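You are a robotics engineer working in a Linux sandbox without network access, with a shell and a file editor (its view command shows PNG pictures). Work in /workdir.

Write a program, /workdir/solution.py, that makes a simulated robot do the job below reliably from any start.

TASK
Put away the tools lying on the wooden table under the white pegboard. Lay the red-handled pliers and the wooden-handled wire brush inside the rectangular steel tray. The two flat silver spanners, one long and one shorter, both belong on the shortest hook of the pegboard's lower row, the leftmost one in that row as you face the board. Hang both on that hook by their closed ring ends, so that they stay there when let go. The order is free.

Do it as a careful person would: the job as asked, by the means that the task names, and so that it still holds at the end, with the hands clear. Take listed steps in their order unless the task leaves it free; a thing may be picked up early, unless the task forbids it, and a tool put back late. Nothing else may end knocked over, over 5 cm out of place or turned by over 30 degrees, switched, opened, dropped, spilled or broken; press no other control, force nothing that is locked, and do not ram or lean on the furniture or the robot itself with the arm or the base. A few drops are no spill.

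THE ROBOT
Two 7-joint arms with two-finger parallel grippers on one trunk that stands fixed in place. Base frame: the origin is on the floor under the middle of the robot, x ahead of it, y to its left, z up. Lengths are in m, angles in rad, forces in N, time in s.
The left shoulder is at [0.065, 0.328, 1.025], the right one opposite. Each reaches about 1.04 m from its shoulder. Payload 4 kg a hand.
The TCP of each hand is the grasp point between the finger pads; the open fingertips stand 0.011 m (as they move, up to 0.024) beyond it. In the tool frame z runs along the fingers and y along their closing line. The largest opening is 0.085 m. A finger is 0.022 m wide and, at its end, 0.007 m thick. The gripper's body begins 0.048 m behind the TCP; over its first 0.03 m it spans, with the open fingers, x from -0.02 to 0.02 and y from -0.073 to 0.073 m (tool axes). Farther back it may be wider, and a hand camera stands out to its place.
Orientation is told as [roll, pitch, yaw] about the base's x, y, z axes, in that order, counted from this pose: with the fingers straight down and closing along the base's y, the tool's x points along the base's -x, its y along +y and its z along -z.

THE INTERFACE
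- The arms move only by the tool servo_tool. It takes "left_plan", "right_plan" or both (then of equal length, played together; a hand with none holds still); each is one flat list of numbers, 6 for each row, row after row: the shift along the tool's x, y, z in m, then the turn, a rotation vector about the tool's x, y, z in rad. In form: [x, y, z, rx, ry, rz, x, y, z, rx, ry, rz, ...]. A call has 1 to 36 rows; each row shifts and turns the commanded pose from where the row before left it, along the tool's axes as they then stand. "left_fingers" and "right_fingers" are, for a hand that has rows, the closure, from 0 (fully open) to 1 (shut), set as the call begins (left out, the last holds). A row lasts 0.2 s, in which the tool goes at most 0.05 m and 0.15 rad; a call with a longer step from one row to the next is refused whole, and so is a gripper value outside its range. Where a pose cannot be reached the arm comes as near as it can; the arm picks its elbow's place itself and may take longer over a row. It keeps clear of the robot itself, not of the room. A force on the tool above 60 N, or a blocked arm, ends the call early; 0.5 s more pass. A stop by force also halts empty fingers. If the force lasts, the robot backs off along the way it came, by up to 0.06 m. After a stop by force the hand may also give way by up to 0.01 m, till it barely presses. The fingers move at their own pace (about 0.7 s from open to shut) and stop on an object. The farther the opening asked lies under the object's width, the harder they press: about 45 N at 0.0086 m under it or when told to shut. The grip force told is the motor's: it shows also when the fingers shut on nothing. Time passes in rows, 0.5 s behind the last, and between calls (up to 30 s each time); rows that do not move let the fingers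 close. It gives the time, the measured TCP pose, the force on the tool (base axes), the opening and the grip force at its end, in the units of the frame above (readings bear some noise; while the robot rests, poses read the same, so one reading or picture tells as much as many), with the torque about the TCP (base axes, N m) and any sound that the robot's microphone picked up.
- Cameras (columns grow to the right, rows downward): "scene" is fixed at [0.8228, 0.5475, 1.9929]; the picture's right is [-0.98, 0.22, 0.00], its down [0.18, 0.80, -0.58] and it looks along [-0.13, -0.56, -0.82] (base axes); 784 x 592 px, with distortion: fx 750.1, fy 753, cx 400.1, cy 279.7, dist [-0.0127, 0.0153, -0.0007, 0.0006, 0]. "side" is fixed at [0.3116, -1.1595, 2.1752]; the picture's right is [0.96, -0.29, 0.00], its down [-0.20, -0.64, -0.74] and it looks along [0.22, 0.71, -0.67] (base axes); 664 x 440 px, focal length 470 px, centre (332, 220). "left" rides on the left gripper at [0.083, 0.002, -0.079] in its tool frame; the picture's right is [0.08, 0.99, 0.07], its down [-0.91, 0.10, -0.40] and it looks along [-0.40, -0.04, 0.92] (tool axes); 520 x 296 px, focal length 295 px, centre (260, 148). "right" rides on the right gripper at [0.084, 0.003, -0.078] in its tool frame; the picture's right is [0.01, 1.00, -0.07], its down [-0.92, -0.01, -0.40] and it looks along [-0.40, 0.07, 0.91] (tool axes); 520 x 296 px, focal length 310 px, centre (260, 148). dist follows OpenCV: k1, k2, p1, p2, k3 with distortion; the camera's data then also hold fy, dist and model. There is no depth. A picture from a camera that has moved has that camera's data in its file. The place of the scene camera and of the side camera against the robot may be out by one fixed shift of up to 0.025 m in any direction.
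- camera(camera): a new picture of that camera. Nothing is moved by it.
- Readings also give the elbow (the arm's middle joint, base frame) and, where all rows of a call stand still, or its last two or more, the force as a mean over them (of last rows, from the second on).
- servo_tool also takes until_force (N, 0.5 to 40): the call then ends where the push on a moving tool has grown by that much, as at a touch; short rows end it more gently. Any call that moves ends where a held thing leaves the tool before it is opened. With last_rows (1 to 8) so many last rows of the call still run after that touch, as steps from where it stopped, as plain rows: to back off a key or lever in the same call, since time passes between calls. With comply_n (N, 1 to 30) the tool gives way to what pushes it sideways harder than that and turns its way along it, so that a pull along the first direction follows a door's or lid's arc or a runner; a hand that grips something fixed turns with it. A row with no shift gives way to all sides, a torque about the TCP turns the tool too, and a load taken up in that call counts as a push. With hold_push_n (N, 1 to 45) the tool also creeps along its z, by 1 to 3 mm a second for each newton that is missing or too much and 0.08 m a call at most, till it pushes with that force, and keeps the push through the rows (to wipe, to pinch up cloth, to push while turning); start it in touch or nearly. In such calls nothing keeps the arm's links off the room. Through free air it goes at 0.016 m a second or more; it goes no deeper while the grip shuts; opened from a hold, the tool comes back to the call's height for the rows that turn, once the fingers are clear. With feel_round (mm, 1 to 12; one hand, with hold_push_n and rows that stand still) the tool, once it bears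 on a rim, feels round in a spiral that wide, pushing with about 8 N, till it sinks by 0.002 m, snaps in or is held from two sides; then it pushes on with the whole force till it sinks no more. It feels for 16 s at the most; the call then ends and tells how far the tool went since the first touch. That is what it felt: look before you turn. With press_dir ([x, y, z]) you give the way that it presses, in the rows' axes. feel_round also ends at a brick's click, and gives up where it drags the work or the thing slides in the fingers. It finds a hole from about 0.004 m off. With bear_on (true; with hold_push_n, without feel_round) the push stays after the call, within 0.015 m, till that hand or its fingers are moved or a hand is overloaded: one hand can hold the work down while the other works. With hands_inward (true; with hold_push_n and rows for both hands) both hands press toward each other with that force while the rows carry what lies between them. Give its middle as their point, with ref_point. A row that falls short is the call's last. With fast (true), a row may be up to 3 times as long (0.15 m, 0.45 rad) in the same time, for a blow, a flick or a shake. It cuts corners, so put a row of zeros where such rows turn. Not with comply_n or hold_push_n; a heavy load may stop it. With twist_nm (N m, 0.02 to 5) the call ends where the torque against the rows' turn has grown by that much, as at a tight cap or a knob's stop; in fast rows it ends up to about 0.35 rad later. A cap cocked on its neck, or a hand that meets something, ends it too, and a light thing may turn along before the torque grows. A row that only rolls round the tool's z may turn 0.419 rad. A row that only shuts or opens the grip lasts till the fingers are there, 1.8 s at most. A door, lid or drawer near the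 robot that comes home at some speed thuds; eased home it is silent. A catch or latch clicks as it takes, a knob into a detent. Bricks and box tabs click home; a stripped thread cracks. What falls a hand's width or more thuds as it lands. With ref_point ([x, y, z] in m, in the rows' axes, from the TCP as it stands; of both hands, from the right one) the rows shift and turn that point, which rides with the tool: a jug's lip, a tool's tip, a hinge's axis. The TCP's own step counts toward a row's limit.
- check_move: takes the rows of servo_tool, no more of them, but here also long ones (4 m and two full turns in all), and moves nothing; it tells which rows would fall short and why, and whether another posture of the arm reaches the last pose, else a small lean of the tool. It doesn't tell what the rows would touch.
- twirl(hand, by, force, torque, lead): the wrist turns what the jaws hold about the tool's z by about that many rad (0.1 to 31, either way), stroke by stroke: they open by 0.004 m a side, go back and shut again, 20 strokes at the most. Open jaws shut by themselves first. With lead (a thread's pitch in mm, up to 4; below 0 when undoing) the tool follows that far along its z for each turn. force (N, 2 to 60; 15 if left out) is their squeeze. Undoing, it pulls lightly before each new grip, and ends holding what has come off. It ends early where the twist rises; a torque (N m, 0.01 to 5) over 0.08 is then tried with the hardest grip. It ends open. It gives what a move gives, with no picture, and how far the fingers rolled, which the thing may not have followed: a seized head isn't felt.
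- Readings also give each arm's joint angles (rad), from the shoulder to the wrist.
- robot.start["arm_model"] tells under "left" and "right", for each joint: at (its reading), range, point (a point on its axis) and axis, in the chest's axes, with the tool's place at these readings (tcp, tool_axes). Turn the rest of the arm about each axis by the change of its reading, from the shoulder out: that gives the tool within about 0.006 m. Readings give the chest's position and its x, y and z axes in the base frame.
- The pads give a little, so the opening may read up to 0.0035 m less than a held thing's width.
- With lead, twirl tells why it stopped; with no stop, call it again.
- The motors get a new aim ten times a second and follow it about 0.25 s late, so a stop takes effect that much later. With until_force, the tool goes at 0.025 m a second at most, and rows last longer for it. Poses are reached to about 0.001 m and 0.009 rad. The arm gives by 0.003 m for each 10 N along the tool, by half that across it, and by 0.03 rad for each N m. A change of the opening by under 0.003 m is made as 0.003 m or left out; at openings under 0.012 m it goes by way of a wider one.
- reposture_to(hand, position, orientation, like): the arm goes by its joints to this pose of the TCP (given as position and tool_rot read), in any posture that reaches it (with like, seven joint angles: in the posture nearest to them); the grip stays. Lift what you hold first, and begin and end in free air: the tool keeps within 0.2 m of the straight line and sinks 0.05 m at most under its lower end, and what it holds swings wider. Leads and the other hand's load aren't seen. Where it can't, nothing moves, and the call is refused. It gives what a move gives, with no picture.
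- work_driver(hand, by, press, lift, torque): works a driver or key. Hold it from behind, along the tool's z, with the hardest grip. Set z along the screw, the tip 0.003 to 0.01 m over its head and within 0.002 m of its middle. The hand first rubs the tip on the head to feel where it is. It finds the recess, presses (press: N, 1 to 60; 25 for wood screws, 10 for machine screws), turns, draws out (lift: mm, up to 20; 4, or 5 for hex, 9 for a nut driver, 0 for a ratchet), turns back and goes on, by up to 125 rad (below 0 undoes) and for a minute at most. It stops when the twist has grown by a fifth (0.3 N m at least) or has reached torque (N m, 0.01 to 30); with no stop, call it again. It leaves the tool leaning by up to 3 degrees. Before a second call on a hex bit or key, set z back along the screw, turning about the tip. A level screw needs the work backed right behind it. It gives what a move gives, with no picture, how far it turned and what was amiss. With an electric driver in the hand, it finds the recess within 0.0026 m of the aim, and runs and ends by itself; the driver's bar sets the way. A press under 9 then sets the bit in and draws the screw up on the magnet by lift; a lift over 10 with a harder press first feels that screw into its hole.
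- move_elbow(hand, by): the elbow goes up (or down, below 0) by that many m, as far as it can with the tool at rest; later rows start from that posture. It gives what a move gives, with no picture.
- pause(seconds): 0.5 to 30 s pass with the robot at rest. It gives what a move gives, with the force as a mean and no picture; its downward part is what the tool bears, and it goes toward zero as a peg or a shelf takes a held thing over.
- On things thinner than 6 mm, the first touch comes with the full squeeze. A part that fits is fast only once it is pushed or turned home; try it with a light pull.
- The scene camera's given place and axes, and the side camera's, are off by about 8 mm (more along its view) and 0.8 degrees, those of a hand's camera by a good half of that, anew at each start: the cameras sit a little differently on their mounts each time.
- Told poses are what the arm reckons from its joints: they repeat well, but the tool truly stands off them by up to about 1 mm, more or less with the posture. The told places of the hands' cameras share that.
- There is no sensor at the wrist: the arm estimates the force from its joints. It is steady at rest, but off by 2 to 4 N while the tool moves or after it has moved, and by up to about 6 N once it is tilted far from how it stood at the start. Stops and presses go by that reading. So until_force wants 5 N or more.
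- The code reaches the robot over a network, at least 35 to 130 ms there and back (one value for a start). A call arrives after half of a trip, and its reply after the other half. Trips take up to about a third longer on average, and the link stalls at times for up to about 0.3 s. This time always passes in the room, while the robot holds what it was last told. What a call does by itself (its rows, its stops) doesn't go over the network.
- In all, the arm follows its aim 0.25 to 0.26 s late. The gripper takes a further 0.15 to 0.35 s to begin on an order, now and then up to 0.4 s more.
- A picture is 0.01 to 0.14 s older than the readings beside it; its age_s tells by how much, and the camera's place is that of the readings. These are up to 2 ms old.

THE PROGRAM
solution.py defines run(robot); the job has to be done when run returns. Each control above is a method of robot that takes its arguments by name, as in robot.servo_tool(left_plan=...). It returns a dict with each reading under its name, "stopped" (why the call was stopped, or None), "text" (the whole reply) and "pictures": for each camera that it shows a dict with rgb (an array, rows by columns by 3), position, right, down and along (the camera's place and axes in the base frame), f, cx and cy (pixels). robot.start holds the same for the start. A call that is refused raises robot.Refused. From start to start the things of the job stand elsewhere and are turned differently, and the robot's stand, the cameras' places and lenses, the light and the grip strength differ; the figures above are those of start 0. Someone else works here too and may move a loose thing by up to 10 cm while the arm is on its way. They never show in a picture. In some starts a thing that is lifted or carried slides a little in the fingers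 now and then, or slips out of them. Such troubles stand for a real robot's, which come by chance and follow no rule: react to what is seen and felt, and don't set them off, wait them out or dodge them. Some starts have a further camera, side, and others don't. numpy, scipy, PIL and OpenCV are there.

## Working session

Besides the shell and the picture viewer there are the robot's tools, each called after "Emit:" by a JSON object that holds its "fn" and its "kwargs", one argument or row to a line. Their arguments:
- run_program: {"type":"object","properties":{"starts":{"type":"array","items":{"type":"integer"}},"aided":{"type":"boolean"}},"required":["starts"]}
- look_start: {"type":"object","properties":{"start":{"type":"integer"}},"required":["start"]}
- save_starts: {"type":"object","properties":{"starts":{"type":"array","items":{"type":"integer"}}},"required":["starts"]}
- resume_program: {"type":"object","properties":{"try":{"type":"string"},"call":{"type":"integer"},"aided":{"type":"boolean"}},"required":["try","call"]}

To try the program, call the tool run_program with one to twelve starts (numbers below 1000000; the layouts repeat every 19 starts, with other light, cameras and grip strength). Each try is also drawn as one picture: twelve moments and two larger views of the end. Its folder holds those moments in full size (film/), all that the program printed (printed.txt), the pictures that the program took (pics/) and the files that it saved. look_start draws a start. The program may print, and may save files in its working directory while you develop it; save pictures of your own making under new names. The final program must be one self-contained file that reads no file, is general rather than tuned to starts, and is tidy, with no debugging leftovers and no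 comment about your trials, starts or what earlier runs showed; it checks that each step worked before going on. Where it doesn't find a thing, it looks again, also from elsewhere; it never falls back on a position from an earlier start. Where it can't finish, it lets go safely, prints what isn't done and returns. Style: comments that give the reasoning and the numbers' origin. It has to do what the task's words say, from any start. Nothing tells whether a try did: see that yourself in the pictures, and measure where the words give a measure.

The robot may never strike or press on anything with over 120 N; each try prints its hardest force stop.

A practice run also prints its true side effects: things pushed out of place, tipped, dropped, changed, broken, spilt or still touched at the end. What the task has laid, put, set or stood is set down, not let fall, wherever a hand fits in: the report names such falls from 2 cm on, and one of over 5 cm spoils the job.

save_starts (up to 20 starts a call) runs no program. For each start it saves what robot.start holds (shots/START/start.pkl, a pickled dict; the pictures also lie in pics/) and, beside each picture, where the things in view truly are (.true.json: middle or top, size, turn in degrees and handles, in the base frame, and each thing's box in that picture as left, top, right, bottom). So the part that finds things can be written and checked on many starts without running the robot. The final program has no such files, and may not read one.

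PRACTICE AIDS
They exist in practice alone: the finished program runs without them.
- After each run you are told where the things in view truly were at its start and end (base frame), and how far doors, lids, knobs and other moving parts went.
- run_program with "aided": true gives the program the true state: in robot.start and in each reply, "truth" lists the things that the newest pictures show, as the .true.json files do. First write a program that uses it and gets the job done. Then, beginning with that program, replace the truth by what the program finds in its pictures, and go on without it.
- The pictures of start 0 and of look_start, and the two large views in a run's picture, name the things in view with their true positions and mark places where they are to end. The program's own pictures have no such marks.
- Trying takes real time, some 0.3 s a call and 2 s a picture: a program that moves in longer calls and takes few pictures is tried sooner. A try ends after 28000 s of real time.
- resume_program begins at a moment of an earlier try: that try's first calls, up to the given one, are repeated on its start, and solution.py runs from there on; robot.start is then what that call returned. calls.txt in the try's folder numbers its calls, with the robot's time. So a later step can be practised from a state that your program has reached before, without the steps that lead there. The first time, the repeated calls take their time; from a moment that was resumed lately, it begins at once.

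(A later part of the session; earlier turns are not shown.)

View /workdir/dev/a.png

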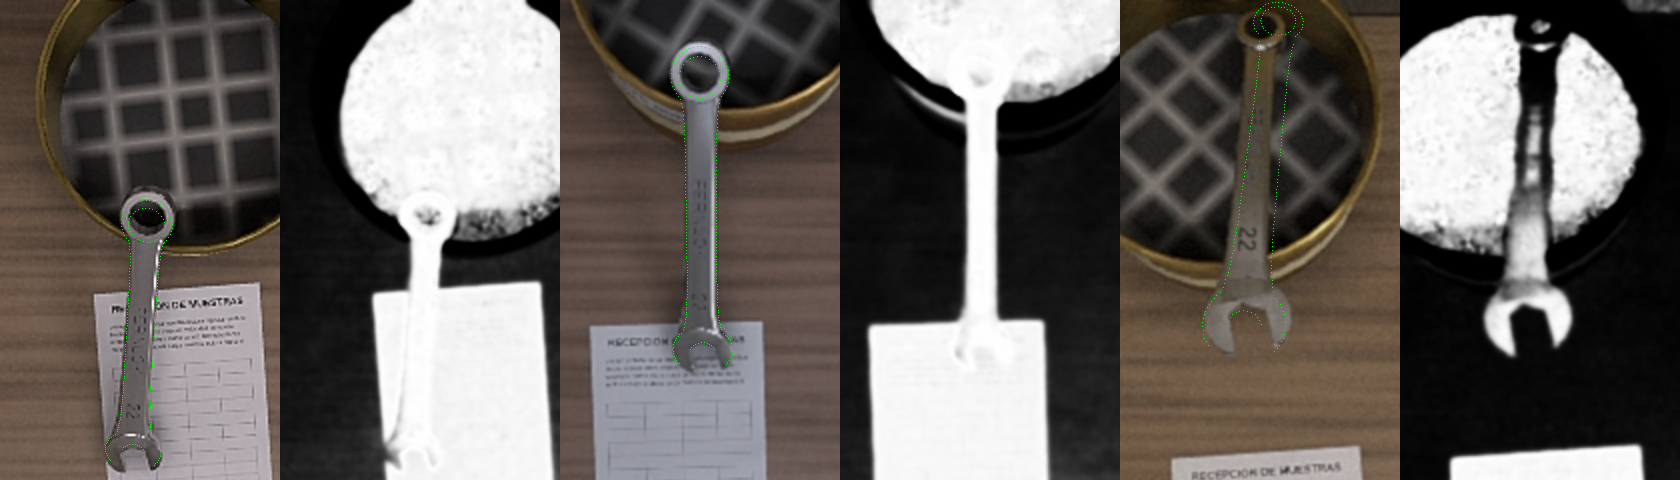

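```bash
cd /workdir/dev; wc -l parts/*.py shim.py stress.py; cat mk.sh; cat parts/90_job.py
```

```text
  100 parts/10_geom.py
  108 parts/20_kin.py
  133 parts/25_view.py
  135 parts/30_arm.py
   82 parts/40_board.py
  154 parts/50_things.py
  141 parts/60_room.py
  189 parts/65_find.py
   74 parts/67_hook.py
  258 parts/70_plan.py
  247 parts/80_handle.py
  260 parts/90_job.py
   42 shim.py
   33 stress.py
 1956 total
cat parts/*.py shim.py > lib.py; cp lib.py ../solution.py; python -m pyflakes lib.py 2>/dev/null; python -c "import lib"
# --------------------------------------------------------------------------------------
# The job.
# --------------------------------------------------------------------------------------

AHEAD = np.array([0, -0.5, 0, 2.1, 0, -0.35, 0])  # a level camera, on a hand kept near the trunk
# Azimuth, elevation and roll of views, for the board after an added distance. Only the
# changes of roll and distance tell the mount's error from the board's place.
BOARD_VIEWS = ((0.2, -0.25, 0.15, -0.8), (0, -0.2, -0.3, 0), (0.2, 0.25, -0.3, 0.8), (0, 0.25, 0.2, 0))
HOOK_VIEWS = ((0.45, -0.15, 0), (0, -0.5, 0.4), (-0.45, -0.15, 0), (0, 0.3, -0.3))
# Views from 0.48 m at these points (in the hook's axes) overlap, and cover the table.
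TABLE_SPOTS = [(-0.35, -0.05, 0), (-0.5, -0.25, 0), (-0.33, -0.4, 0), (-0.5, -0.55, 0), (-0.45, -0.78, 0)]


class Job:
    def __init__(self, robot):
        self.room = Room()
        self.arms = [Arm(robot, side, self.room) for side in ("left", "right")]
        self.busy = None

    def use(self, arm):
        """One arm works at a time, and the other keeps out of its way."""
        if self.busy not in (None, arm):
            self.busy.withdraw()
            if not (self.busy.swing(PARKED) or self.busy.swing(PARKED)):
                raise Trouble(f"the {self.busy.side} arm doesn't get out of the way")
        self.busy = arm
        return arm

    def by_distance(self, point):
        return sorted(self.arms, key=lambda arm: np.linalg.norm(arm.kin.shoulder - point))

    def survey(self):
        for arm in self.arms[::-1]:
            self.use(arm).reposture(arm.kin.forward(UNFOLDED)[0], UNFOLDED)
        for step in (self.find_board, self.find_hook, self.calibrate_second_arm, self.find_table):
            for aside in (0, 0.07, -0.07):  # a step that fails looks again from elsewhere
                try:
                    step(aside)
                    break
                except Trouble as trouble:
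                    print(f"Looking again: {trouble}.")
            else:
                raise Trouble("the workplace can't be made out")

    def find_board(self, aside):
        """Look round from left to right, and so meet the board's left edge first."""
        arm, views, guesses = self.use(self.arms[aside > 0]), [], []
        for azimuth in (-0.75, -0.15, 0.45, 1.05):
            arm.swing(np.r_[azimuth + 3 * aside, AHEAD[1:]])
            views.append(arm.look())
            guesses.append(guess_board(views[-1]))
            if guesses[-1][0] > 120:  # most of the board
                break
        count, plane = max(guesses, key=lambda guess: guess[0])
        if count < 70:  # fewer holes leave the plane uncertain
            raise Trouble("no pegboard is in sight")
        holes = np.vstack([spots[regular(spots, HOLE_PITCH)[0] > 0.6]
                           for spots in (view.holes_on(plane) for view in views)])
        self.room.board = plane @ shift(0, holes[:, 0].max() - 0.05, np.percentile(holes[:, 1], [2, 98]).mean())
        self.arms = self.by_distance(self.room.board[:3, 3])
        note("board", int(count), self.arms[0].side)  # DEV

    def calibrate(self, arm, aside):
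        """Calibrate a hand camera on the board, and return its views and what they show."""
        board = self.room.board
        target = place(board, [[0, aside, -0.02]])[0]
        ahead, left, _ = -within(board, arm.kin.shoulder) + aside * Y
        azimuth = heading(board) + 0.8 * np.arctan2(left, ahead)  # nearly as the shoulder sees it
        nearest, distances = max(0.3, np.hypot(ahead, left) - 0.8), np.arange(0.3, 1, 0.02)
        views = [self.use(arm).look_from(gaze(target, distances, azimuth + off, *rest),
                                         30 * abs(distances - nearest - farther))
                 for farther, off, *rest in BOARD_VIEWS]
        error, plane, holes = adjust(views, board, 0.05 if arm is self.arms[0] else 0.001)
        arm.mount_error = arm.mount_error @ error
        between = place(plane, np.insert(holes + HOLE_PITCH / 2, 0, 0, axis=1))
        arm.white = np.median(np.vstack([view.sample(hues(view.rgb), between)[view.sample(view.clear, between) > 0.99]
                                         for view in views]), 0)
        note("cal", adjust.info[0], "Ez%.1f/%.1f" % (adjust.info[2][2], adjust.info[3][2]))  # DEV
        return views, plane, holes

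    def calibrate_second_arm(self, aside):
        arm = self.arms[1]
        self.calibrate(arm, np.clip(within(self.room.board, arm.kin.shoulder)[1], -0.55, -0.15) + aside)

    def find_hook(self, aside):
        """The hook is sought along the board's left edge, under the upper row. The camera that
        will watch the rings measures it, so that its errors cancel."""
        room, arm = self.room, self.arms[0]
        views, plane, holes = self.calibrate(arm, aside - 0.13)
        room.board = plane @ shift(0, holes[:, 0].max() - 0.05)
        guesses = fit_hook(views, room.board, np.arange(-0.13, 0.08, 0.003), np.arange(-0.22, 0.1, 0.003))
        note("hook", *("%.2f" % g[0] for g in guesses))  # DEV
        _, guess = max(guesses, key=lambda guess: guess[0])
        target = place(guess, [[-0.03, 0, 0]])[0]
        distance, around, askance = lattice(np.arange(0.2, 0.4, 0.02), np.arange(-2, 3) * 0.15, [-0.4, 0, 0.4]).T
        close = [arm.look_from(gaze(target, distance, heading(guess) + off + around, *rest) @ turn(Y, askance),
                               30 * distance + 8 * abs(around) + abs(askance)) for off, *rest in HOOK_VIEWS]
        error, plane, _ = adjust(views + close, guess, 0.05)
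        arm.mount_error = arm.mount_error @ error
        near = np.arange(-0.02, 0.021, 0.002)
        (likeness, hook), *_ = fit_hook(close, plane, near, near)
        note("Ez%.1f" % adjust.info[2][2], "%.2f" % likeness, place(hook, [[-0.0334, 0, 0.005]])[0].round(3))  # DEV
        if likeness < 0.18:  # the hook has 0.25 to 0.4, a patch of holes up to 0.1
            raise Trouble("the short hook isn't at the board's left edge")
        room.board = hook

    def look_down(self, points, distance, azimuth, variety=0.0, apart_from=None):
        """A view of points on the table, best from above and with its long side across the
        azimuth. They are kept out of the picture's lowest third, where the fingers are."""
        room = self.room
        middle = within(room.ground, np.mean(points, 0)).clip([-0.7, -0.95, 0], [-0.15, 0.15, 0.1])
        middle, = place(room.ground, [middle])
        around, elevation = lattice(np.arange(-180, 180, 30), [-85, -75, -65, -55]).T * DEG
        cameras = gaze(middle, distance, azimuth + around, elevation) @ turn(X, -7 * DEG)
        _, down, depth = place(np.linalg.inv(cameras), points).T
        costs = (2 * np.sin(around) ** 2 + 4 * (elevation + 85 * DEG) ** 2
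                 + 10 * (down > 0.09 * depth).mean(0) + variety * CHANCE.random(len(around)))
        if apart_from:  # a base of half the distance gives depths to about 2 mm
            base = np.linalg.norm((cameras - apart_from.pose)[:, :3, 3], axis=1)
            costs += 20 * (0.5 - base / distance).clip(0)
        return self.use(self.by_distance(middle)[0]).look_from(cameras, costs)

    def look_over_table(self, aside):
        spots = place(self.room.ground @ shift(aside / 2, aside), TABLE_SPOTS)
        spots = sorted(spots, key=lambda spot: self.by_distance(spot)[0] is not self.busy)
        return [self.look_down([spot], 0.48, heading(self.room.board)) for spot in spots]

    def take_in(self, *views):
        """Note what the views show, and return the things seen."""
        room = self.room
        things = [thing for thing in (room.tray, *room.tools) if thing not in room.hung]
        seen = locate(room, views, things)
        room.note_clutter(views)
        return seen

    def find_table(self, aside):
        views = self.look_over_table(aside)
        self.room.table = table_height(self.room, views)
        seen = self.take_in(*views)
        note("table %.3f" % self.room.table, *("%s%.2f" % (t.name[0], t.likeness) for t in seen))  # DEV
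        if self.room.tray not in seen:
            raise Trouble("the tray isn't to be seen")
        self.room.note_table_edges()

    def look_closely(self, thing, variety=0.0):
        """Tell whether a picture that the thing nearly fills shows it. If it has fallen, a
        second picture tells whether it lies flat."""
        if thing.pose is None:
            return False

        def look(**options):
            distance = 0.42 if thing is self.room.tray else 0.32
            return self.look_down(place(thing.pose, thing.outline), distance,
                                  heading(thing.pose) + np.pi / 2, variety, **options)

        view = look()
        if thing not in self.take_in(view):
            return False
        if thing.may_be_perched:
            pose, likeness = pose_in_space([view, look(apart_from=view)], thing)
            ends = place(pose, [-0.1 * X, 0.1 * X])[:, 2] - self.room.table
            note("3d %.2f" % likeness, (ends * 1e3).round().astype(int), "r%.0f" % (pose[2, 1] / DEG))  # DEV
            flat = shift(*pose[:2, 3], self.room.table) @ turn(Z, heading(pose))
            thing.pose = None if likeness < LIKELY else flat if ends.mean() < 0.006 else pose
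        return thing.pose is not None

    def find(self, thing, variety):
        """Look where the thing was, then around that place, then over the whole table."""
        room = self.room
        if self.look_closely(thing, variety):
            return True
        if thing.last_seen is not None:
            note("wide")  # DEV
            view = self.look_down([(*thing.last_seen[:2], room.table)], 0.5, heading(room.board), variety)
            self.take_in(view)
            if self.look_closely(thing, variety + 1):
                return True
        if thing in room.spanners:
            self.inspect_hook()
            if thing in room.hung:
                return True
        note("all")  # DEV
        views = self.look_over_table(CHANCE.uniform(-0.07, 0.07))
        self.take_in(*views)
        for view in views:
            if self.look_closely(thing, variety + 2):
                return True
            thing.may_be_perched = thing is not room.tray
            self.take_in(view)
        return self.look_closely(thing, variety + 2)

    def inspect_hook(self):
        """Note which spanners hang. From the left neither hides the other: with its shadow one
        shaft looks 26 to 39 mm wide, and two 58 to 65. Only the long one reaches below 0.21 m."""
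        room, (long, short) = self.room, self.room.spanners
        distance, off, elevation = lattice(np.arange(0.32, 0.5, 0.03), [-0.35, -0.22, -0.1], [-0.3, -0.15, 0]).T
        view = self.use(self.arms[0]).look_from(
            gaze(place(room.board, [[-0.03, 0, -0.11]])[0], distance, heading(room.board) + off, elevation),
            30 * abs(distance - 0.38) + 10 * abs(off + 0.22) + 5 * abs(elevation + 0.15))
        shafts, low = dark_width(view, room.board, 0.11, 0.17), dark_width(view, room.board, 0.21, 0.235)
        note("hung %.0f/%.0f" % (shafts * 1e3, low * 1e3))  # DEV
        room.hung = [long] if low > 0.02 else []
        if round(shafts / 0.031) > len(room.hung):
            room.hung.append(short)
        room.hung = [spanner for spanner in room.hung if spanner.pose is None]

    def is_done(self, tool):
        return tool in self.room.hung or (tool in self.room.laid and self.room.lies_in_tray(tool))

    def put_away(self, tool, cost_limit):
        room, variety, failures = self.room, 0.0, 0
        for _ in range(8):
            if self.is_done(tool):
                return
            note("\n" + tool.name)  # DEV
            try:
                if room.tray.pose is None or failures:
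                    self.find(room.tray, variety)
                if not self.find(tool, variety):
                    print(f"The {tool.name} isn't to be seen on the table.")
                    return
                if room.tray.pose is None or self.is_done(tool):
                    continue
                planner = Planner(room, tool)
                cost, arm, grip, goal = planner.next_move(self.arms, variety)
                note("%.2f" % tool.likeness, arm and grip.purpose + arm.side[0].upper() + "%.0f(%.0f)" % (np.arcsin(grip.pose[2, 0]) / DEG, cost))  # DEV
                if cost * (1 + failures) > cost_limit:  # a tight move isn't forced again and again
                    return
                Handling(planner, self.use(arm), grip).bring_to(goal)
                if tool in room.hung:
                    self.inspect_hook()
                elif tool in room.laid:
                    self.look_closely(room.tray)
            except Trouble as trouble:
                print(f"Trying again: {trouble}.")
                variety += 0.4
                if not isinstance(trouble, Mishap):
                    variety, failures, tool.may_be_perched = variety + 1, failures + 1, True

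    def do(self):
        self.survey()
        # A tool that is hemmed in waits for the second round, when the others are out of its way.
        for cost_limit in (HEMMED_IN, 100, 150):
            for tool in self.room.tools:
                self.put_away(tool, cost_limit)
            # Later work may have undone earlier work.
            self.find(self.room.tray, 0)
            self.inspect_hook()
            if all(map(self.is_done, self.room.tools)):
                return


def run(robot):
    job = Job(robot)
    try:
        job.do()
    except Trouble as trouble:
        print(f"Giving up: {trouble}.")
    left = [tool.name for tool in job.room.tools if not job.is_done(tool)]
    print(f"Not put away: {', '.join(left)}." if left else "All four tools are put away.")
```

```bash
cd /workdir/dev; cat parts/65_find.py
```

```text
# --------------------------------------------------------------------------------------
# Finding things on the table: a search over the whole map, then a fit in the pictures.
# --------------------------------------------------------------------------------------

SOFT, SHARP = (3, 1.5, 0.6, 0.6), (1.5, 0.6, 0.6, 0.6)  # pixels of blur in the rounds of a fit
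ASIDE = 0.003  # how far from an outline its two sides' colours are read; half a ring's wall
# A thing matches itself with a likeness of 0.45 to 0.9, and anything else with up to 0.38.
LIKELY, SURE = 0.38, 0.6


def climb(score, start, steps, rounds=SOFT):
    """The numbers near start for which score(numbers, softness) is highest, and that score.
    Each round halves the steps and looks at sharper edges."""
    best, moves = np.array(start, float), lattice(*[(0, -step, step) if step else [0] for step in steps])
    for halving, softness in enumerate(rounds):
        for _ in range(6):
            tries = best + moves / 2**halving
            scores = score(tries.T, softness)
            best = tries[scores.argmax()]
            if scores.argmax() == 0:
                break
    return best, scores.max()


class Template:
    """A shape as it would show in some views near a pose; `seen` is the share in sight of
    whichever of its parts is hidden most."""

    def __init__(self, views, shape, pose, scale):
        sights = np.array([view.sample(view.clear, place(pose, shape.points * scale))
                           for view in views])
        weights = sights / np.maximum(sights.sum(0), 1)
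        self.shape = shape
        self.views = [(view, weight) for view, weight in zip(views, weights) if weight.any()]
        self.shares = shape.parts @ weights.sum(0) + 1e-6
        self.seen = self.shares.min()

    def fit(self, poses, scales, softness):
        """Each point of the outline is to have the thing's colour on its inner side, and an
        edge or the end of that colour; shadows have only edges. Two straight edges fit the
        middle of any tool, so the ends have to fit by themselves."""
        shape = self.shape
        scaled = shape.points * np.reshape(scales, (-1, 1, 1))
        points, *sides = (place(poses, scaled + side * ASIDE * shape.outward) for side in (0, -1, 1))
        directions = shape.directions @ np.swapaxes(poses[:, :3, :3], 1, 2)
        own = np.s_[:, np.arange(len(shape.colours)), shape.colours]
        fit = np.zeros(points.shape[:2])
        for view, weight in self.views:
            edge = view.on_edges(points, directions, softness)
            inner, outer = (view.sample(view.colours, side)[own] for side in sides)
            fit += weight * (edge * (0.25 + 0.45 * inner) + 0.5 * (inner - outer))
        parts = np.maximum(fit @ shape.parts.T / self.shares, 0.01)
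        return np.exp(np.log(parts) @ self.shares / self.shares.sum())


class Match(Template):
    """The best fit of a shape in the plane of a pose. Its likeness runs from 0 to about 1."""

    def __init__(self, views, shape, pose, scale):
        super().__init__(views, shape, pose, scale)

        def score(numbers, softness):
            x, y, angle, size = numbers
            fit = self.fit(pose @ shift(x, y) @ turn(Z, angle), size, softness)
            # A shaft without its ends doesn't show where along it the thing lies.
            return fit - 25 * (size - scale) ** 2 - 600 * (1 - self.seen) * x**2

        # The size shows only when both ends do.
        (x, y, angle, self.scale), _ = climb(score, [0, 0, 0, scale],
                                             [0.002, 0.002, 0.02, 0.016 * (self.seen > 0.6)])
        self.pose = pose @ shift(x, y) @ turn(Z, angle)
        self.likeness, = self.fit(self.pose[None], self.scale, 1.5)
        self.in_sight = self.seen > (0.25 if self.likeness > SURE else 0.6)


def pose_in_space(views, shape, pose, scale, tries):
    """The best pose of a shape that may lie raised and tilted, and its likeness. Each try
    moves its two ends along the first view's lines of sight to two heights, which leaves its
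    axis where it is in that picture, and slides it along this axis."""
    template, eye = Template(views, shape, pose, scale), views[0].pose[:3, 3]
    sights = place(pose, lattice([-0.1, 0.1], [0], [shape.level])) - eye

    def moved(back, front, x, y, angle):
        a, b = (eye + np.multiply.outer(height + shape.level - eye[2], sight / sight[2])
                for height, sight in zip((back, front), sights))
        dx, dy, dz = unit(b - a).T
        return (shift(*(a + b).T / 2) @ turn(Z, np.arctan2(dy, dx) + angle)
                @ turn(Y, -np.arcsin(dz)) @ shift(x, y, -shape.level))

    def score(numbers, softness):
        return template.fit(moved(*numbers), scale, softness)

    tries = np.pad(tries, [(0, 0), (0, 2)])
    best, _ = climb(score, tries[score(tries.T, 3).argmax()], [0.004, 0.004, 0.002, 0.002, 0.02])
    return moved(*best), score(best[:, None], 1.5)[0]


def candidates(room, views, shape, scale, height=0.0):
    """The five poses, so high over the table, where the shape's edges and colours fit best."""
    used = [0, 1, *np.unique(shape.colours) + 2]
    total, weight = 0, 0
    for view in views:
        layers, seen = room.from_above(view, np.dstack([view.rgb, view.colours]), height + shape.level)
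        layers = np.dstack([edge_field(layers[..., :3]), layers[..., 3:]])
        total, weight = total + layers[..., used] * seen[..., None], weight + seen
    box, = ndimage.find_objects(np.int8(weight > 0))
    half = int(np.linalg.norm(shape.points, axis=1).max() * scale / CELL) + 4
    chart = np.float32(total / np.maximum(weight, 1)[..., None])[box]
    chart = np.pad(blur(chart, 1), [(half, half), (half, half), (0, 0)])
    shares = shape.parts.sum(0)[:, None]
    own = np.eye(5)[shape.colours + 2]
    found = []
    for turned in turn(Z, np.arange(0, 360, 4) * DEG):
        stamp = np.zeros((2 * half + 1, 2 * half + 1, len(used)), np.float32)
        edges = doubled(place(turned, shape.directions)[:, 1::-1]) @ np.eye(2, 5)  # rows run along x
        for side, values in ((0, edges), (-1, 1.1 * own), (1, -0.9 * own)):
            points = place(turned, shape.points * scale + side * ASIDE * shape.outward)
            rows, columns, _ = np.rint(points / CELL).astype(int).T + half
            np.add.at(stamp, (rows, columns), values[:, used] * shares)
        scores = cv2.matchTemplate(chart, stamp, cv2.TM_CCORR)
        for _ in range(3):
            row, column = np.unravel_index(scores.argmax(), scores.shape)
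            found.append((scores[row, column],
                          room.ground @ shift(MAP_X[box[0]][row], MAP_Y[box[1]][column], height) @ turned))
            cv2.circle(scores, (int(column), int(row)), 16, 0, -1)
    poses = []
    for _, pose in sorted(found, key=lambda entry: -entry[0]):
        if len(poses) < 5 and all(apart(pose, other) > 0.03 for other in poses):
            poses.append(pose)
    return poses


def perches(room, view, thing):
    """The best poses for a thing that lies on others, or leans on them. Its straight middle
    fits at about the right height even if it is taken as level, or the wrong way round."""
    heights = room.table + np.arange(0, ABOVE_CLUTTER, 0.025)
    tries = lattice(heights, heights, np.arange(-0.04, 0.041, 0.005))
    found = [pose_in_space([view], thing.shape, pose @ turn(Z, angle), thing.scale, tries)
             for height in (0.02, 0.06, 0.1) for angle in (0, np.pi)
             for pose in candidates(room, [view], thing.shape, thing.scale, height)[:3]]
    return [pose for pose, _ in sorted(found, key=lambda entry: -entry[1])[:6]]


def locate(room, views, things):
    """Update those things that the views should show, and return the ones seen; one that
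    isn't there loses its pose. The best matches go first and claim their place, so that no
    thing is taken for another. One that has fallen is also sought on top of others."""
    taken, matches, seen = np.zeros_like(room.covered), [], []
    for thing in things:
        old = None if thing.pose is None else Match(views, thing.shape, thing.pose, thing.scale)
        if old and not old.in_sight:
            if thing is not room.tray:
                taken |= room.mask_of(body(thing))
            continue
        thing.pose, found = None, [old] if old else []
        if not old or old.likeness < SURE:
            found += [Match(views, shape, pose, thing.scale) for shape in thing.shapes
                      for pose in candidates(room, views, shape, thing.scale)]
        if thing.may_be_perched and len(views) == 1 and max(match.likeness for match in found) < SURE:
            found += [Match(views, thing.shape, pose, thing.scale)
                      for pose in perches(room, *views, thing)]
        matches += [(match, thing) for match in found if match.in_sight and match.likeness > LIKELY]
    for match, thing in sorted(matches, key=lambda entry: -entry[0].likeness):
        ground = room.mask_of(body(match)) & (thing is not room.tray)
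        if thing.pose is None and (ground & taken).sum() <= 0.4 * ground.sum():
            thing.note(match)
            taken |= ground
            seen.append(thing)
    return seen


def table_height(room, views):
    """The height at which the views agree best on the grain of the wood."""
    grains = []
    for view in views:
        wood = view.clear * (view.colours < [0.4, 0.99, 0.2]).all(2)
        light = np.log(view.rgb.mean(2) + 12)
        grains.append((blur(light, 1.2) - blur(light, 4)).clip(-0.02, 0.02)
                      * cv2.erode(wood, np.ones((15, 15))))
    points = room.chart()[::2, ::3]

    def agreement(rise):
        seen = np.array([view.sample(grain, points + rise * Z) for view, grain in zip(views, grains)])
        return (seen.sum(0) ** 2).sum() / (seen**2).sum()

    rough = max(np.arange(-0.15, 0.1, 0.003), key=agreement)
    return room.table + max(rough + np.arange(-0.003, 0.003, 0.0005), key=agreement)
```

```bash
cd /workdir/dev; cat parts/70_plan.py
```

```text
# --------------------------------------------------------------------------------------
# Planning. A grip is the tool's pose in the thing's axes; it has to suit both the place
# where the thing lies and the place where it is to go.
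# --------------------------------------------------------------------------------------

# The way of a ring's middle onto a prong: x and z in the hook's axes, and how far the ring
# leans towards the board. It first lies nearly square to the upturned tip, then rounds the
# bend and comes upright.
THREADING = np.array([(-0.095, 0.06, 50), (-0.0675, 0.0345, 50), (-0.058, 0.0205, 50),
                      (-0.0534, 0.011, 48), (-0.0484, 0.004, 34), (-0.042, 0.002, 20)])
LETTING_GO = 0.008  # the fingers open by only this much where room is short, as in the tray
RAKE_GAP = 0.02  # from a thing's far side to the fingers that are to rake it in
LEANS = (-22, 0, 18, 33, 45)  # beyond these, the camera or the plug box comes near the table
# Costs: an easy move has 1 to 5, a fingertip with no room at all 43.
DETOUR, HEMMED_IN = 6, 20


def fingertip(opening):
    """How far the fingers stand beyond the TCP: they swing on links 57 mm long."""
    return FINGERTIP - 0.057 + np.sqrt(0.057**2 - (opening / 2 - 0.0063) ** 2)


def hand_corners(opening):
    """Points on the fingers' backs, the knuckles, the plug box, the camera and the wrist."""
    tip, root = (opening / 2 + 0.007, fingertip(opening)), (opening / 2 + 0.03, -0.028)
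    corners = np.vstack([
        *np.linspace([(-PAD, *tip), (PAD, *tip)], [(-0.018, *root), (0.018, *root)], 8),
        lattice([-0.02, 0.02], np.linspace(0, 0.07, 7), [-0.048, -0.08]),
        lattice([-0.063], [0.006, 0.02], np.linspace(-0.075, -0.115, 5)),
        lattice([0.07, 0.11], [0, 0.045], [-0.075, -0.11]),
        lattice([-0.04, 0.04], [0.04], [-0.2, -0.35])])
    return np.vstack([corners, corners * [1, -1, 1]])


class Grip:
    """Fingers about a place of a thing, given by x, y and the direction in which the camera
    stands out. The hand leans that way; with a positive lean the camera is on top. The
    purpose is to "lay", "hang", "shut", "drag" or "rake" the thing."""

    def __init__(self, thing, purpose, where, width, lean, cost):
        (x, y, direction), self.purpose, self.cost = where, purpose, cost
        self.width = width * thing.scale
        self.opening = min(self.width + 0.018, WIDEST)
        # The pad's part that touches is under where its middle line is 15 mm over its tip.
        ahead = (0.015 - PAD * abs(np.sin(lean))) / np.cos(lean) - fingertip(min(width, 0.048))
        self.pose = (shift(x * thing.scale, y, thing.shape.fingertips + 0.015)
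                     @ turn(Z, direction) @ turn(Y, -lean) @ turn(X, np.pi) @ shift(z=ahead))
        self.taking = place(self.pose, hand_corners(self.opening))
        self.leaving = place(self.pose, hand_corners(self.width + LETTING_GO))


def carrying_grips(thing):
    """Upright grips at the point of balance are best, the more so once the thing has slipped."""
    shape, grips = thing.shape, []
    for x, width in shape.holds:
        off = abs(x - shape.holds[0, 0])
        cost = (20 * off + (off / 0.03) ** 2) * (1 + thing.slips)
        grips += [Grip(thing, "shut" if shape.gapes else "lay", (x, 0, direction), width,
                       lean * DEG, cost + (lean / 35) ** 2)
                  for lean in LEANS for direction in (0, np.pi)]
    return grips


def dragging_grips(thing):
    """While the table bears a thing, any end will do to hold it. One that lies across the
    arm's way is out of reach 0.2 m sooner, as the hand can only lean along it; spread fingers
    set down behind it can still rake it nearer."""
    grips = [Grip(thing, "drag", (x, y, direction), width, lean * DEG, (lean / 35) ** 2)
             for x, y, width in thing.shape.ends for lean in LEANS for direction in (0, np.pi)]
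    x, width = thing.shape.holds[0]
    for side, lean in lattice([-1, 1], LEANS[2:]):
        behind = (x, side * (width / 2 + RAKE_GAP + PAD), side * np.pi / 2)
        grips.append(Grip(thing, "rake", behind, 0.05, lean * DEG, 10))
    return grips


def hanging_grips(spanner, arm):
    """Grips that point the fingers at the ring, so that the hand is about level at the hook
    and its camera sees the ring. Only the fingers' corners reach the flat shaft, and they
    bear about 0.09 N m: so the grip stays within 25 mm of the point of balance."""
    grips = []
    for x, lean in lattice([0, 0.006, 0.012, 0.017], [42, 46, 50]):
        x *= (0.014 / spanner.shape.top) ** 2  # the lighter one may be held farther out
        grip = Grip(spanner, "hang", (x, 0, 0), spanner.shape.holds[2, 1], lean * DEG, 0)
        rim = place(spanner.ring, [[spanner.sizes[1], 0, spanner.shape.top / 2]])[0]
        _, down, depth = within(grip.pose @ arm.mount @ arm.mount_error, rim)
        hidden = max(0, -down - depth * arm.half_view + 0.012)  # with room for it to slip
        grip.cost = 150 * hidden + 30 * x * (spanner.shape.top / 0.014) ** 2 + (lean - 42) / 40
        grips.append(grip)
    return grips


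def above(poses):
    """Paths from over the clutter down to these poses."""
    return np.stack([shift(z=ABOVE_CLUTTER) @ poses, poses], -3)


def tightness(gap):
    """The cost of a gap: nothing from 2 cm on, and steeply more under 6 mm, which is what
    seeing and moving may be off by together."""
    return (3 * np.clip(1 - gap / 0.02, 0, 1) ** 2 + 40 * np.clip(1 - gap / 0.006, 0, 1) ** 2
            - 1000 * np.minimum(gap, 0))


class Planner:
    """Finds the next move of one thing: to its goal, or else to a better place on the table."""

    def __init__(self, room, thing):
        self.room, self.thing = room, thing
        self.obstacles = room.obstacles(but=thing)

    def gap(self, poses, points):
        """How near points, given in the thing's axes, come to anything. They have to stay on
        the same side of the tray's rim as the thing."""
        room, points = self.room, place(poses, points)
        cells, heights = room.cells(points), points[..., 2] - room.table
        (tray, rim), *others = self.obstacles
        gaps = np.maximum(tray[cells] * np.sign(tray[room.cells(poses[..., None, :3, 3])]), heights - rim)
        for distance, top in others:
            gaps = np.minimum(gaps, np.maximum(distance[cells], heights - top))
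        return gaps.min(-1)

    def taking(self, arm, grip, poses):
        """What it costs to take the thing at each of these poses."""
        return (grip.cost + arm.kin.effort(above(poses @ grip.pose))
                + tightness(self.gap(poses, grip.taking)))

    def takings(self, arms, grips):
        """The ways to take the thing where it lies, the cheapest first."""
        found = [(self.taking(arm, grip, self.thing.pose[None])[0], arm, grip)
                 for arm in arms for grip in grips]
        return sorted((way for way in found if np.isfinite(way[0])), key=lambda way: way[0])

    def leaving(self, arm, grip, poses):
        return arm.kin.effort(above(poses @ grip.pose)) + tightness(self.gap(poses, grip.leaving))

    @cached_property
    def in_tray(self):
        """Poses in the tray, and their costs. The first tool keeps to the far long side, which
        leaves the near side to the second."""
        tray, outline = self.room.tray, self.thing.footprint
        x, y, angle = lattice(np.arange(-48, 49, 12) / 1000, np.arange(-72, 73, 12) / 1000,
                              np.arange(0, 360, 7.5) * DEG).T
        local = shift(x, y, TRAY_FLOOR) @ turn(Z, angle)
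        inside = (np.abs(tray.outline).max(0) - np.abs(place(local, outline)))[..., :2].min((1, 2))
        keep = inside > 0.011  # the walls slope in by 5 mm
        poses, y = tray.pose @ local[keep], y[keep]
        gap = np.minimum(inside[keep] - 0.005, self.gap(poses, outline))
        costs = tightness(gap)
        if not any(self.room.lies_in_tray(other) for other in self.room.tools
                   if other is not self.thing):
            towards_robot = np.sign(y) * unit(within(tray.pose, np.zeros(3))[:2])[1]
            costs += 250 * np.clip(0.042 - np.abs(y), 0, None) + 6 * towards_robot.clip(0)
        poses, costs = poses[gap > 0.004], costs[gap > 0.004]
        # Setting a tool down on one edge gains 9 cm of reach; from 16 degrees it settles flat.
        half = self.thing.shape.holds[0, 1] / 2
        rise = shift(z=max(0.28 * half, 0.28 * (half + 0.017) - self.thing.shape.fingertips))
        return (np.vstack([poses, *(poses @ rise @ turn(X, side * 16 * DEG) for side in (1, -1))]),
                np.r_[costs, costs + 2.5, costs + 2.5])

    @cached_property
    def on_table(self):
        """Poses on bare parts of the table, and their costs."""
        x, y, angle = lattice(np.arange(-0.6, -0.15, 0.04), np.arange(-0.9, 0.2, 0.04),
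                              np.arange(0, 360, 20) * DEG).T
        poses = self.room.ground @ shift(x, y) @ turn(Z, angle)
        gap = self.room.bare_distance(self.thing)[
            self.room.cells(place(poses, self.thing.footprint))].min(-1)
        best = np.argsort(-gap)[:300]
        best = best[gap[best] > 0.012]
        return poses[best], tightness(gap[best] / 2)

    def onto_hook(self, ring):
        """The tool's poses that hang a ring, given in the tool's axes. Two rings don't fit
        side by side, so the first goes deep onto its prong and the second stays at the front
        of the other."""
        outer, inner = self.thing.sizes[1:3]
        deep = not self.room.hung
        # Halfway between touching its own prong with the hole and the other with the rim.
        y = np.sign(self.thing.prong) * max(PRONG_Y, (outer + inner) / 2 - 0.0007)
        x, z, lean = np.vstack([THREADING, (-0.02 if deep else -0.04, 0.001, 6)]).T
        return (self.room.board @ shift(x, y, z) @ turn(Y, (lean - 90) * DEG)
                @ np.linalg.inv(ring))

    def to_goal(self, arm, grip):
        """The cost of bringing the thing to its goal in this grip, and its pose in the tray."""
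        if grip.purpose == "hang":
            path = self.onto_hook(np.linalg.inv(grip.pose) @ self.thing.ring)
            return arm.kin.effort(np.array([[arm.in_free_air(path[0]), *path]]))[0], None
        poses, costs = self.in_tray
        if not len(poses):
            return np.inf, None
        # Postures are dear to compute, so only for the roomiest of the poses in reach.
        rough = costs + tightness(self.gap(poses, grip.leaving))
        rough += 1000 * (arm.kin.spare_reach(above(poses @ grip.pose)).min(-1) < 0.007)
        few = np.argsort(rough)[:80]
        total = costs[few] + self.leaving(arm, grip, poses[few])
        return total.min(), poses[few[total.argmin()]]

    def carries(self, arms, takings):
        """Moves straight to the goal, and by way of another place on the table."""
        thing = self.thing
        if isinstance(thing, Spanner):
            last = [(arms[0], grip) for grip in hanging_grips(thing, arms[0])]
        else:
            last = [(arm, grip) for arm in arms for grip in carrying_grips(thing)]
        last = [(arm, grip, *self.to_goal(arm, grip)) for arm, grip in last]
        last = [move for move in last if np.isfinite(move[2])]
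        # A grip for the hook gets its depth from the table, so a perched spanner goes there first.
        moves = [(cost + self.taking(arm, grip, thing.pose[None])[0], arm, grip, goal)
                 for arm, grip, cost, goal in last
                 if grip.purpose == "lay" or not self.room.is_perched(thing)]
        detour = DETOUR + min((cost + grip.cost for _, grip, cost, _ in last), default=np.inf)
        if min((move[0] for move in moves), default=np.inf) > detour and len(self.on_table[0]):
            stops, costs = self.on_table
            onward = DETOUR + costs + np.min([cost + self.taking(arm, grip, stops)
                                              for arm, grip, cost, _ in last], 0)
            for cost, arm, grip in takings:
                total = cost + self.leaving(arm, grip, stops) + onward
                moves.append((total.min(), arm, grip, stops[total.argmin()]))
        return moves

    def drags(self, arms):
        """Moves that slide the thing to where it can be taken at its point of balance."""
        room, thing, here = self.room, self.thing, self.thing.pose[None]
        angle, way = lattice(np.arange(0, 360, 30) * DEG, [0.02, 0.04, 0.08, 0.12]).T
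        slides = way * np.array([np.cos(angle), np.sin(angle)])
        paths = here @ shift(*np.multiply.outer(slides, np.linspace(0.1, 1, 10)))
        # On its way the thing may come as near to others as it is now.
        allowed = max(0, 0.008 - self.gap(here, thing.footprint)[0])
        costs = HEMMED_IN + 10 * way + tightness(self.gap(paths, thing.footprint) + allowed).max(1)
        costs[room.off_table[room.cells(paths[:, -1, :3, 3] - 0.03 * room.board[:3, 0])]] = np.inf
        costs += np.min([self.taking(arm, grip, paths[:, -1])
                         for arm in arms for grip in carrying_grips(thing)], 0)
        moves = []
        for cost, arm, grip in self.takings(arms, dragging_grips(thing))[:12]:
            total = cost + costs + self.leaving(arm, grip, np.vstack(paths)).reshape(-1, 10).max(1)
            if grip.purpose == "rake":
                total[np.sin(angle) * np.sign(grip.pose[1, 3]) > -0.99] = np.inf
            moves.append((total.min(), arm, grip, paths[total.argmin(), -1]))
        return moves

    def next_move(self, arms, variety):
        """The cost, the arm, the grip and the thing's next pose (None for the hook, which the
        first arm serves). Costs are shaken by up to `variety`, so that what has failed isn't
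        tried for ever."""
        thing = self.thing
        takings = self.takings(arms, carrying_grips(thing))
        if thing.shape.gapes:
            moves = [(*taking, thing.pose) for taking in takings]
        else:
            moves = self.carries(arms, takings)
        if all(cost > HEMMED_IN for cost, *_ in takings) and not self.room.is_perched(thing):
            moves += self.drags(arms)
        return min(moves, key=lambda move: move[0] + variety * CHANCE.random(),
                   default=(np.inf, None, None, None))
```

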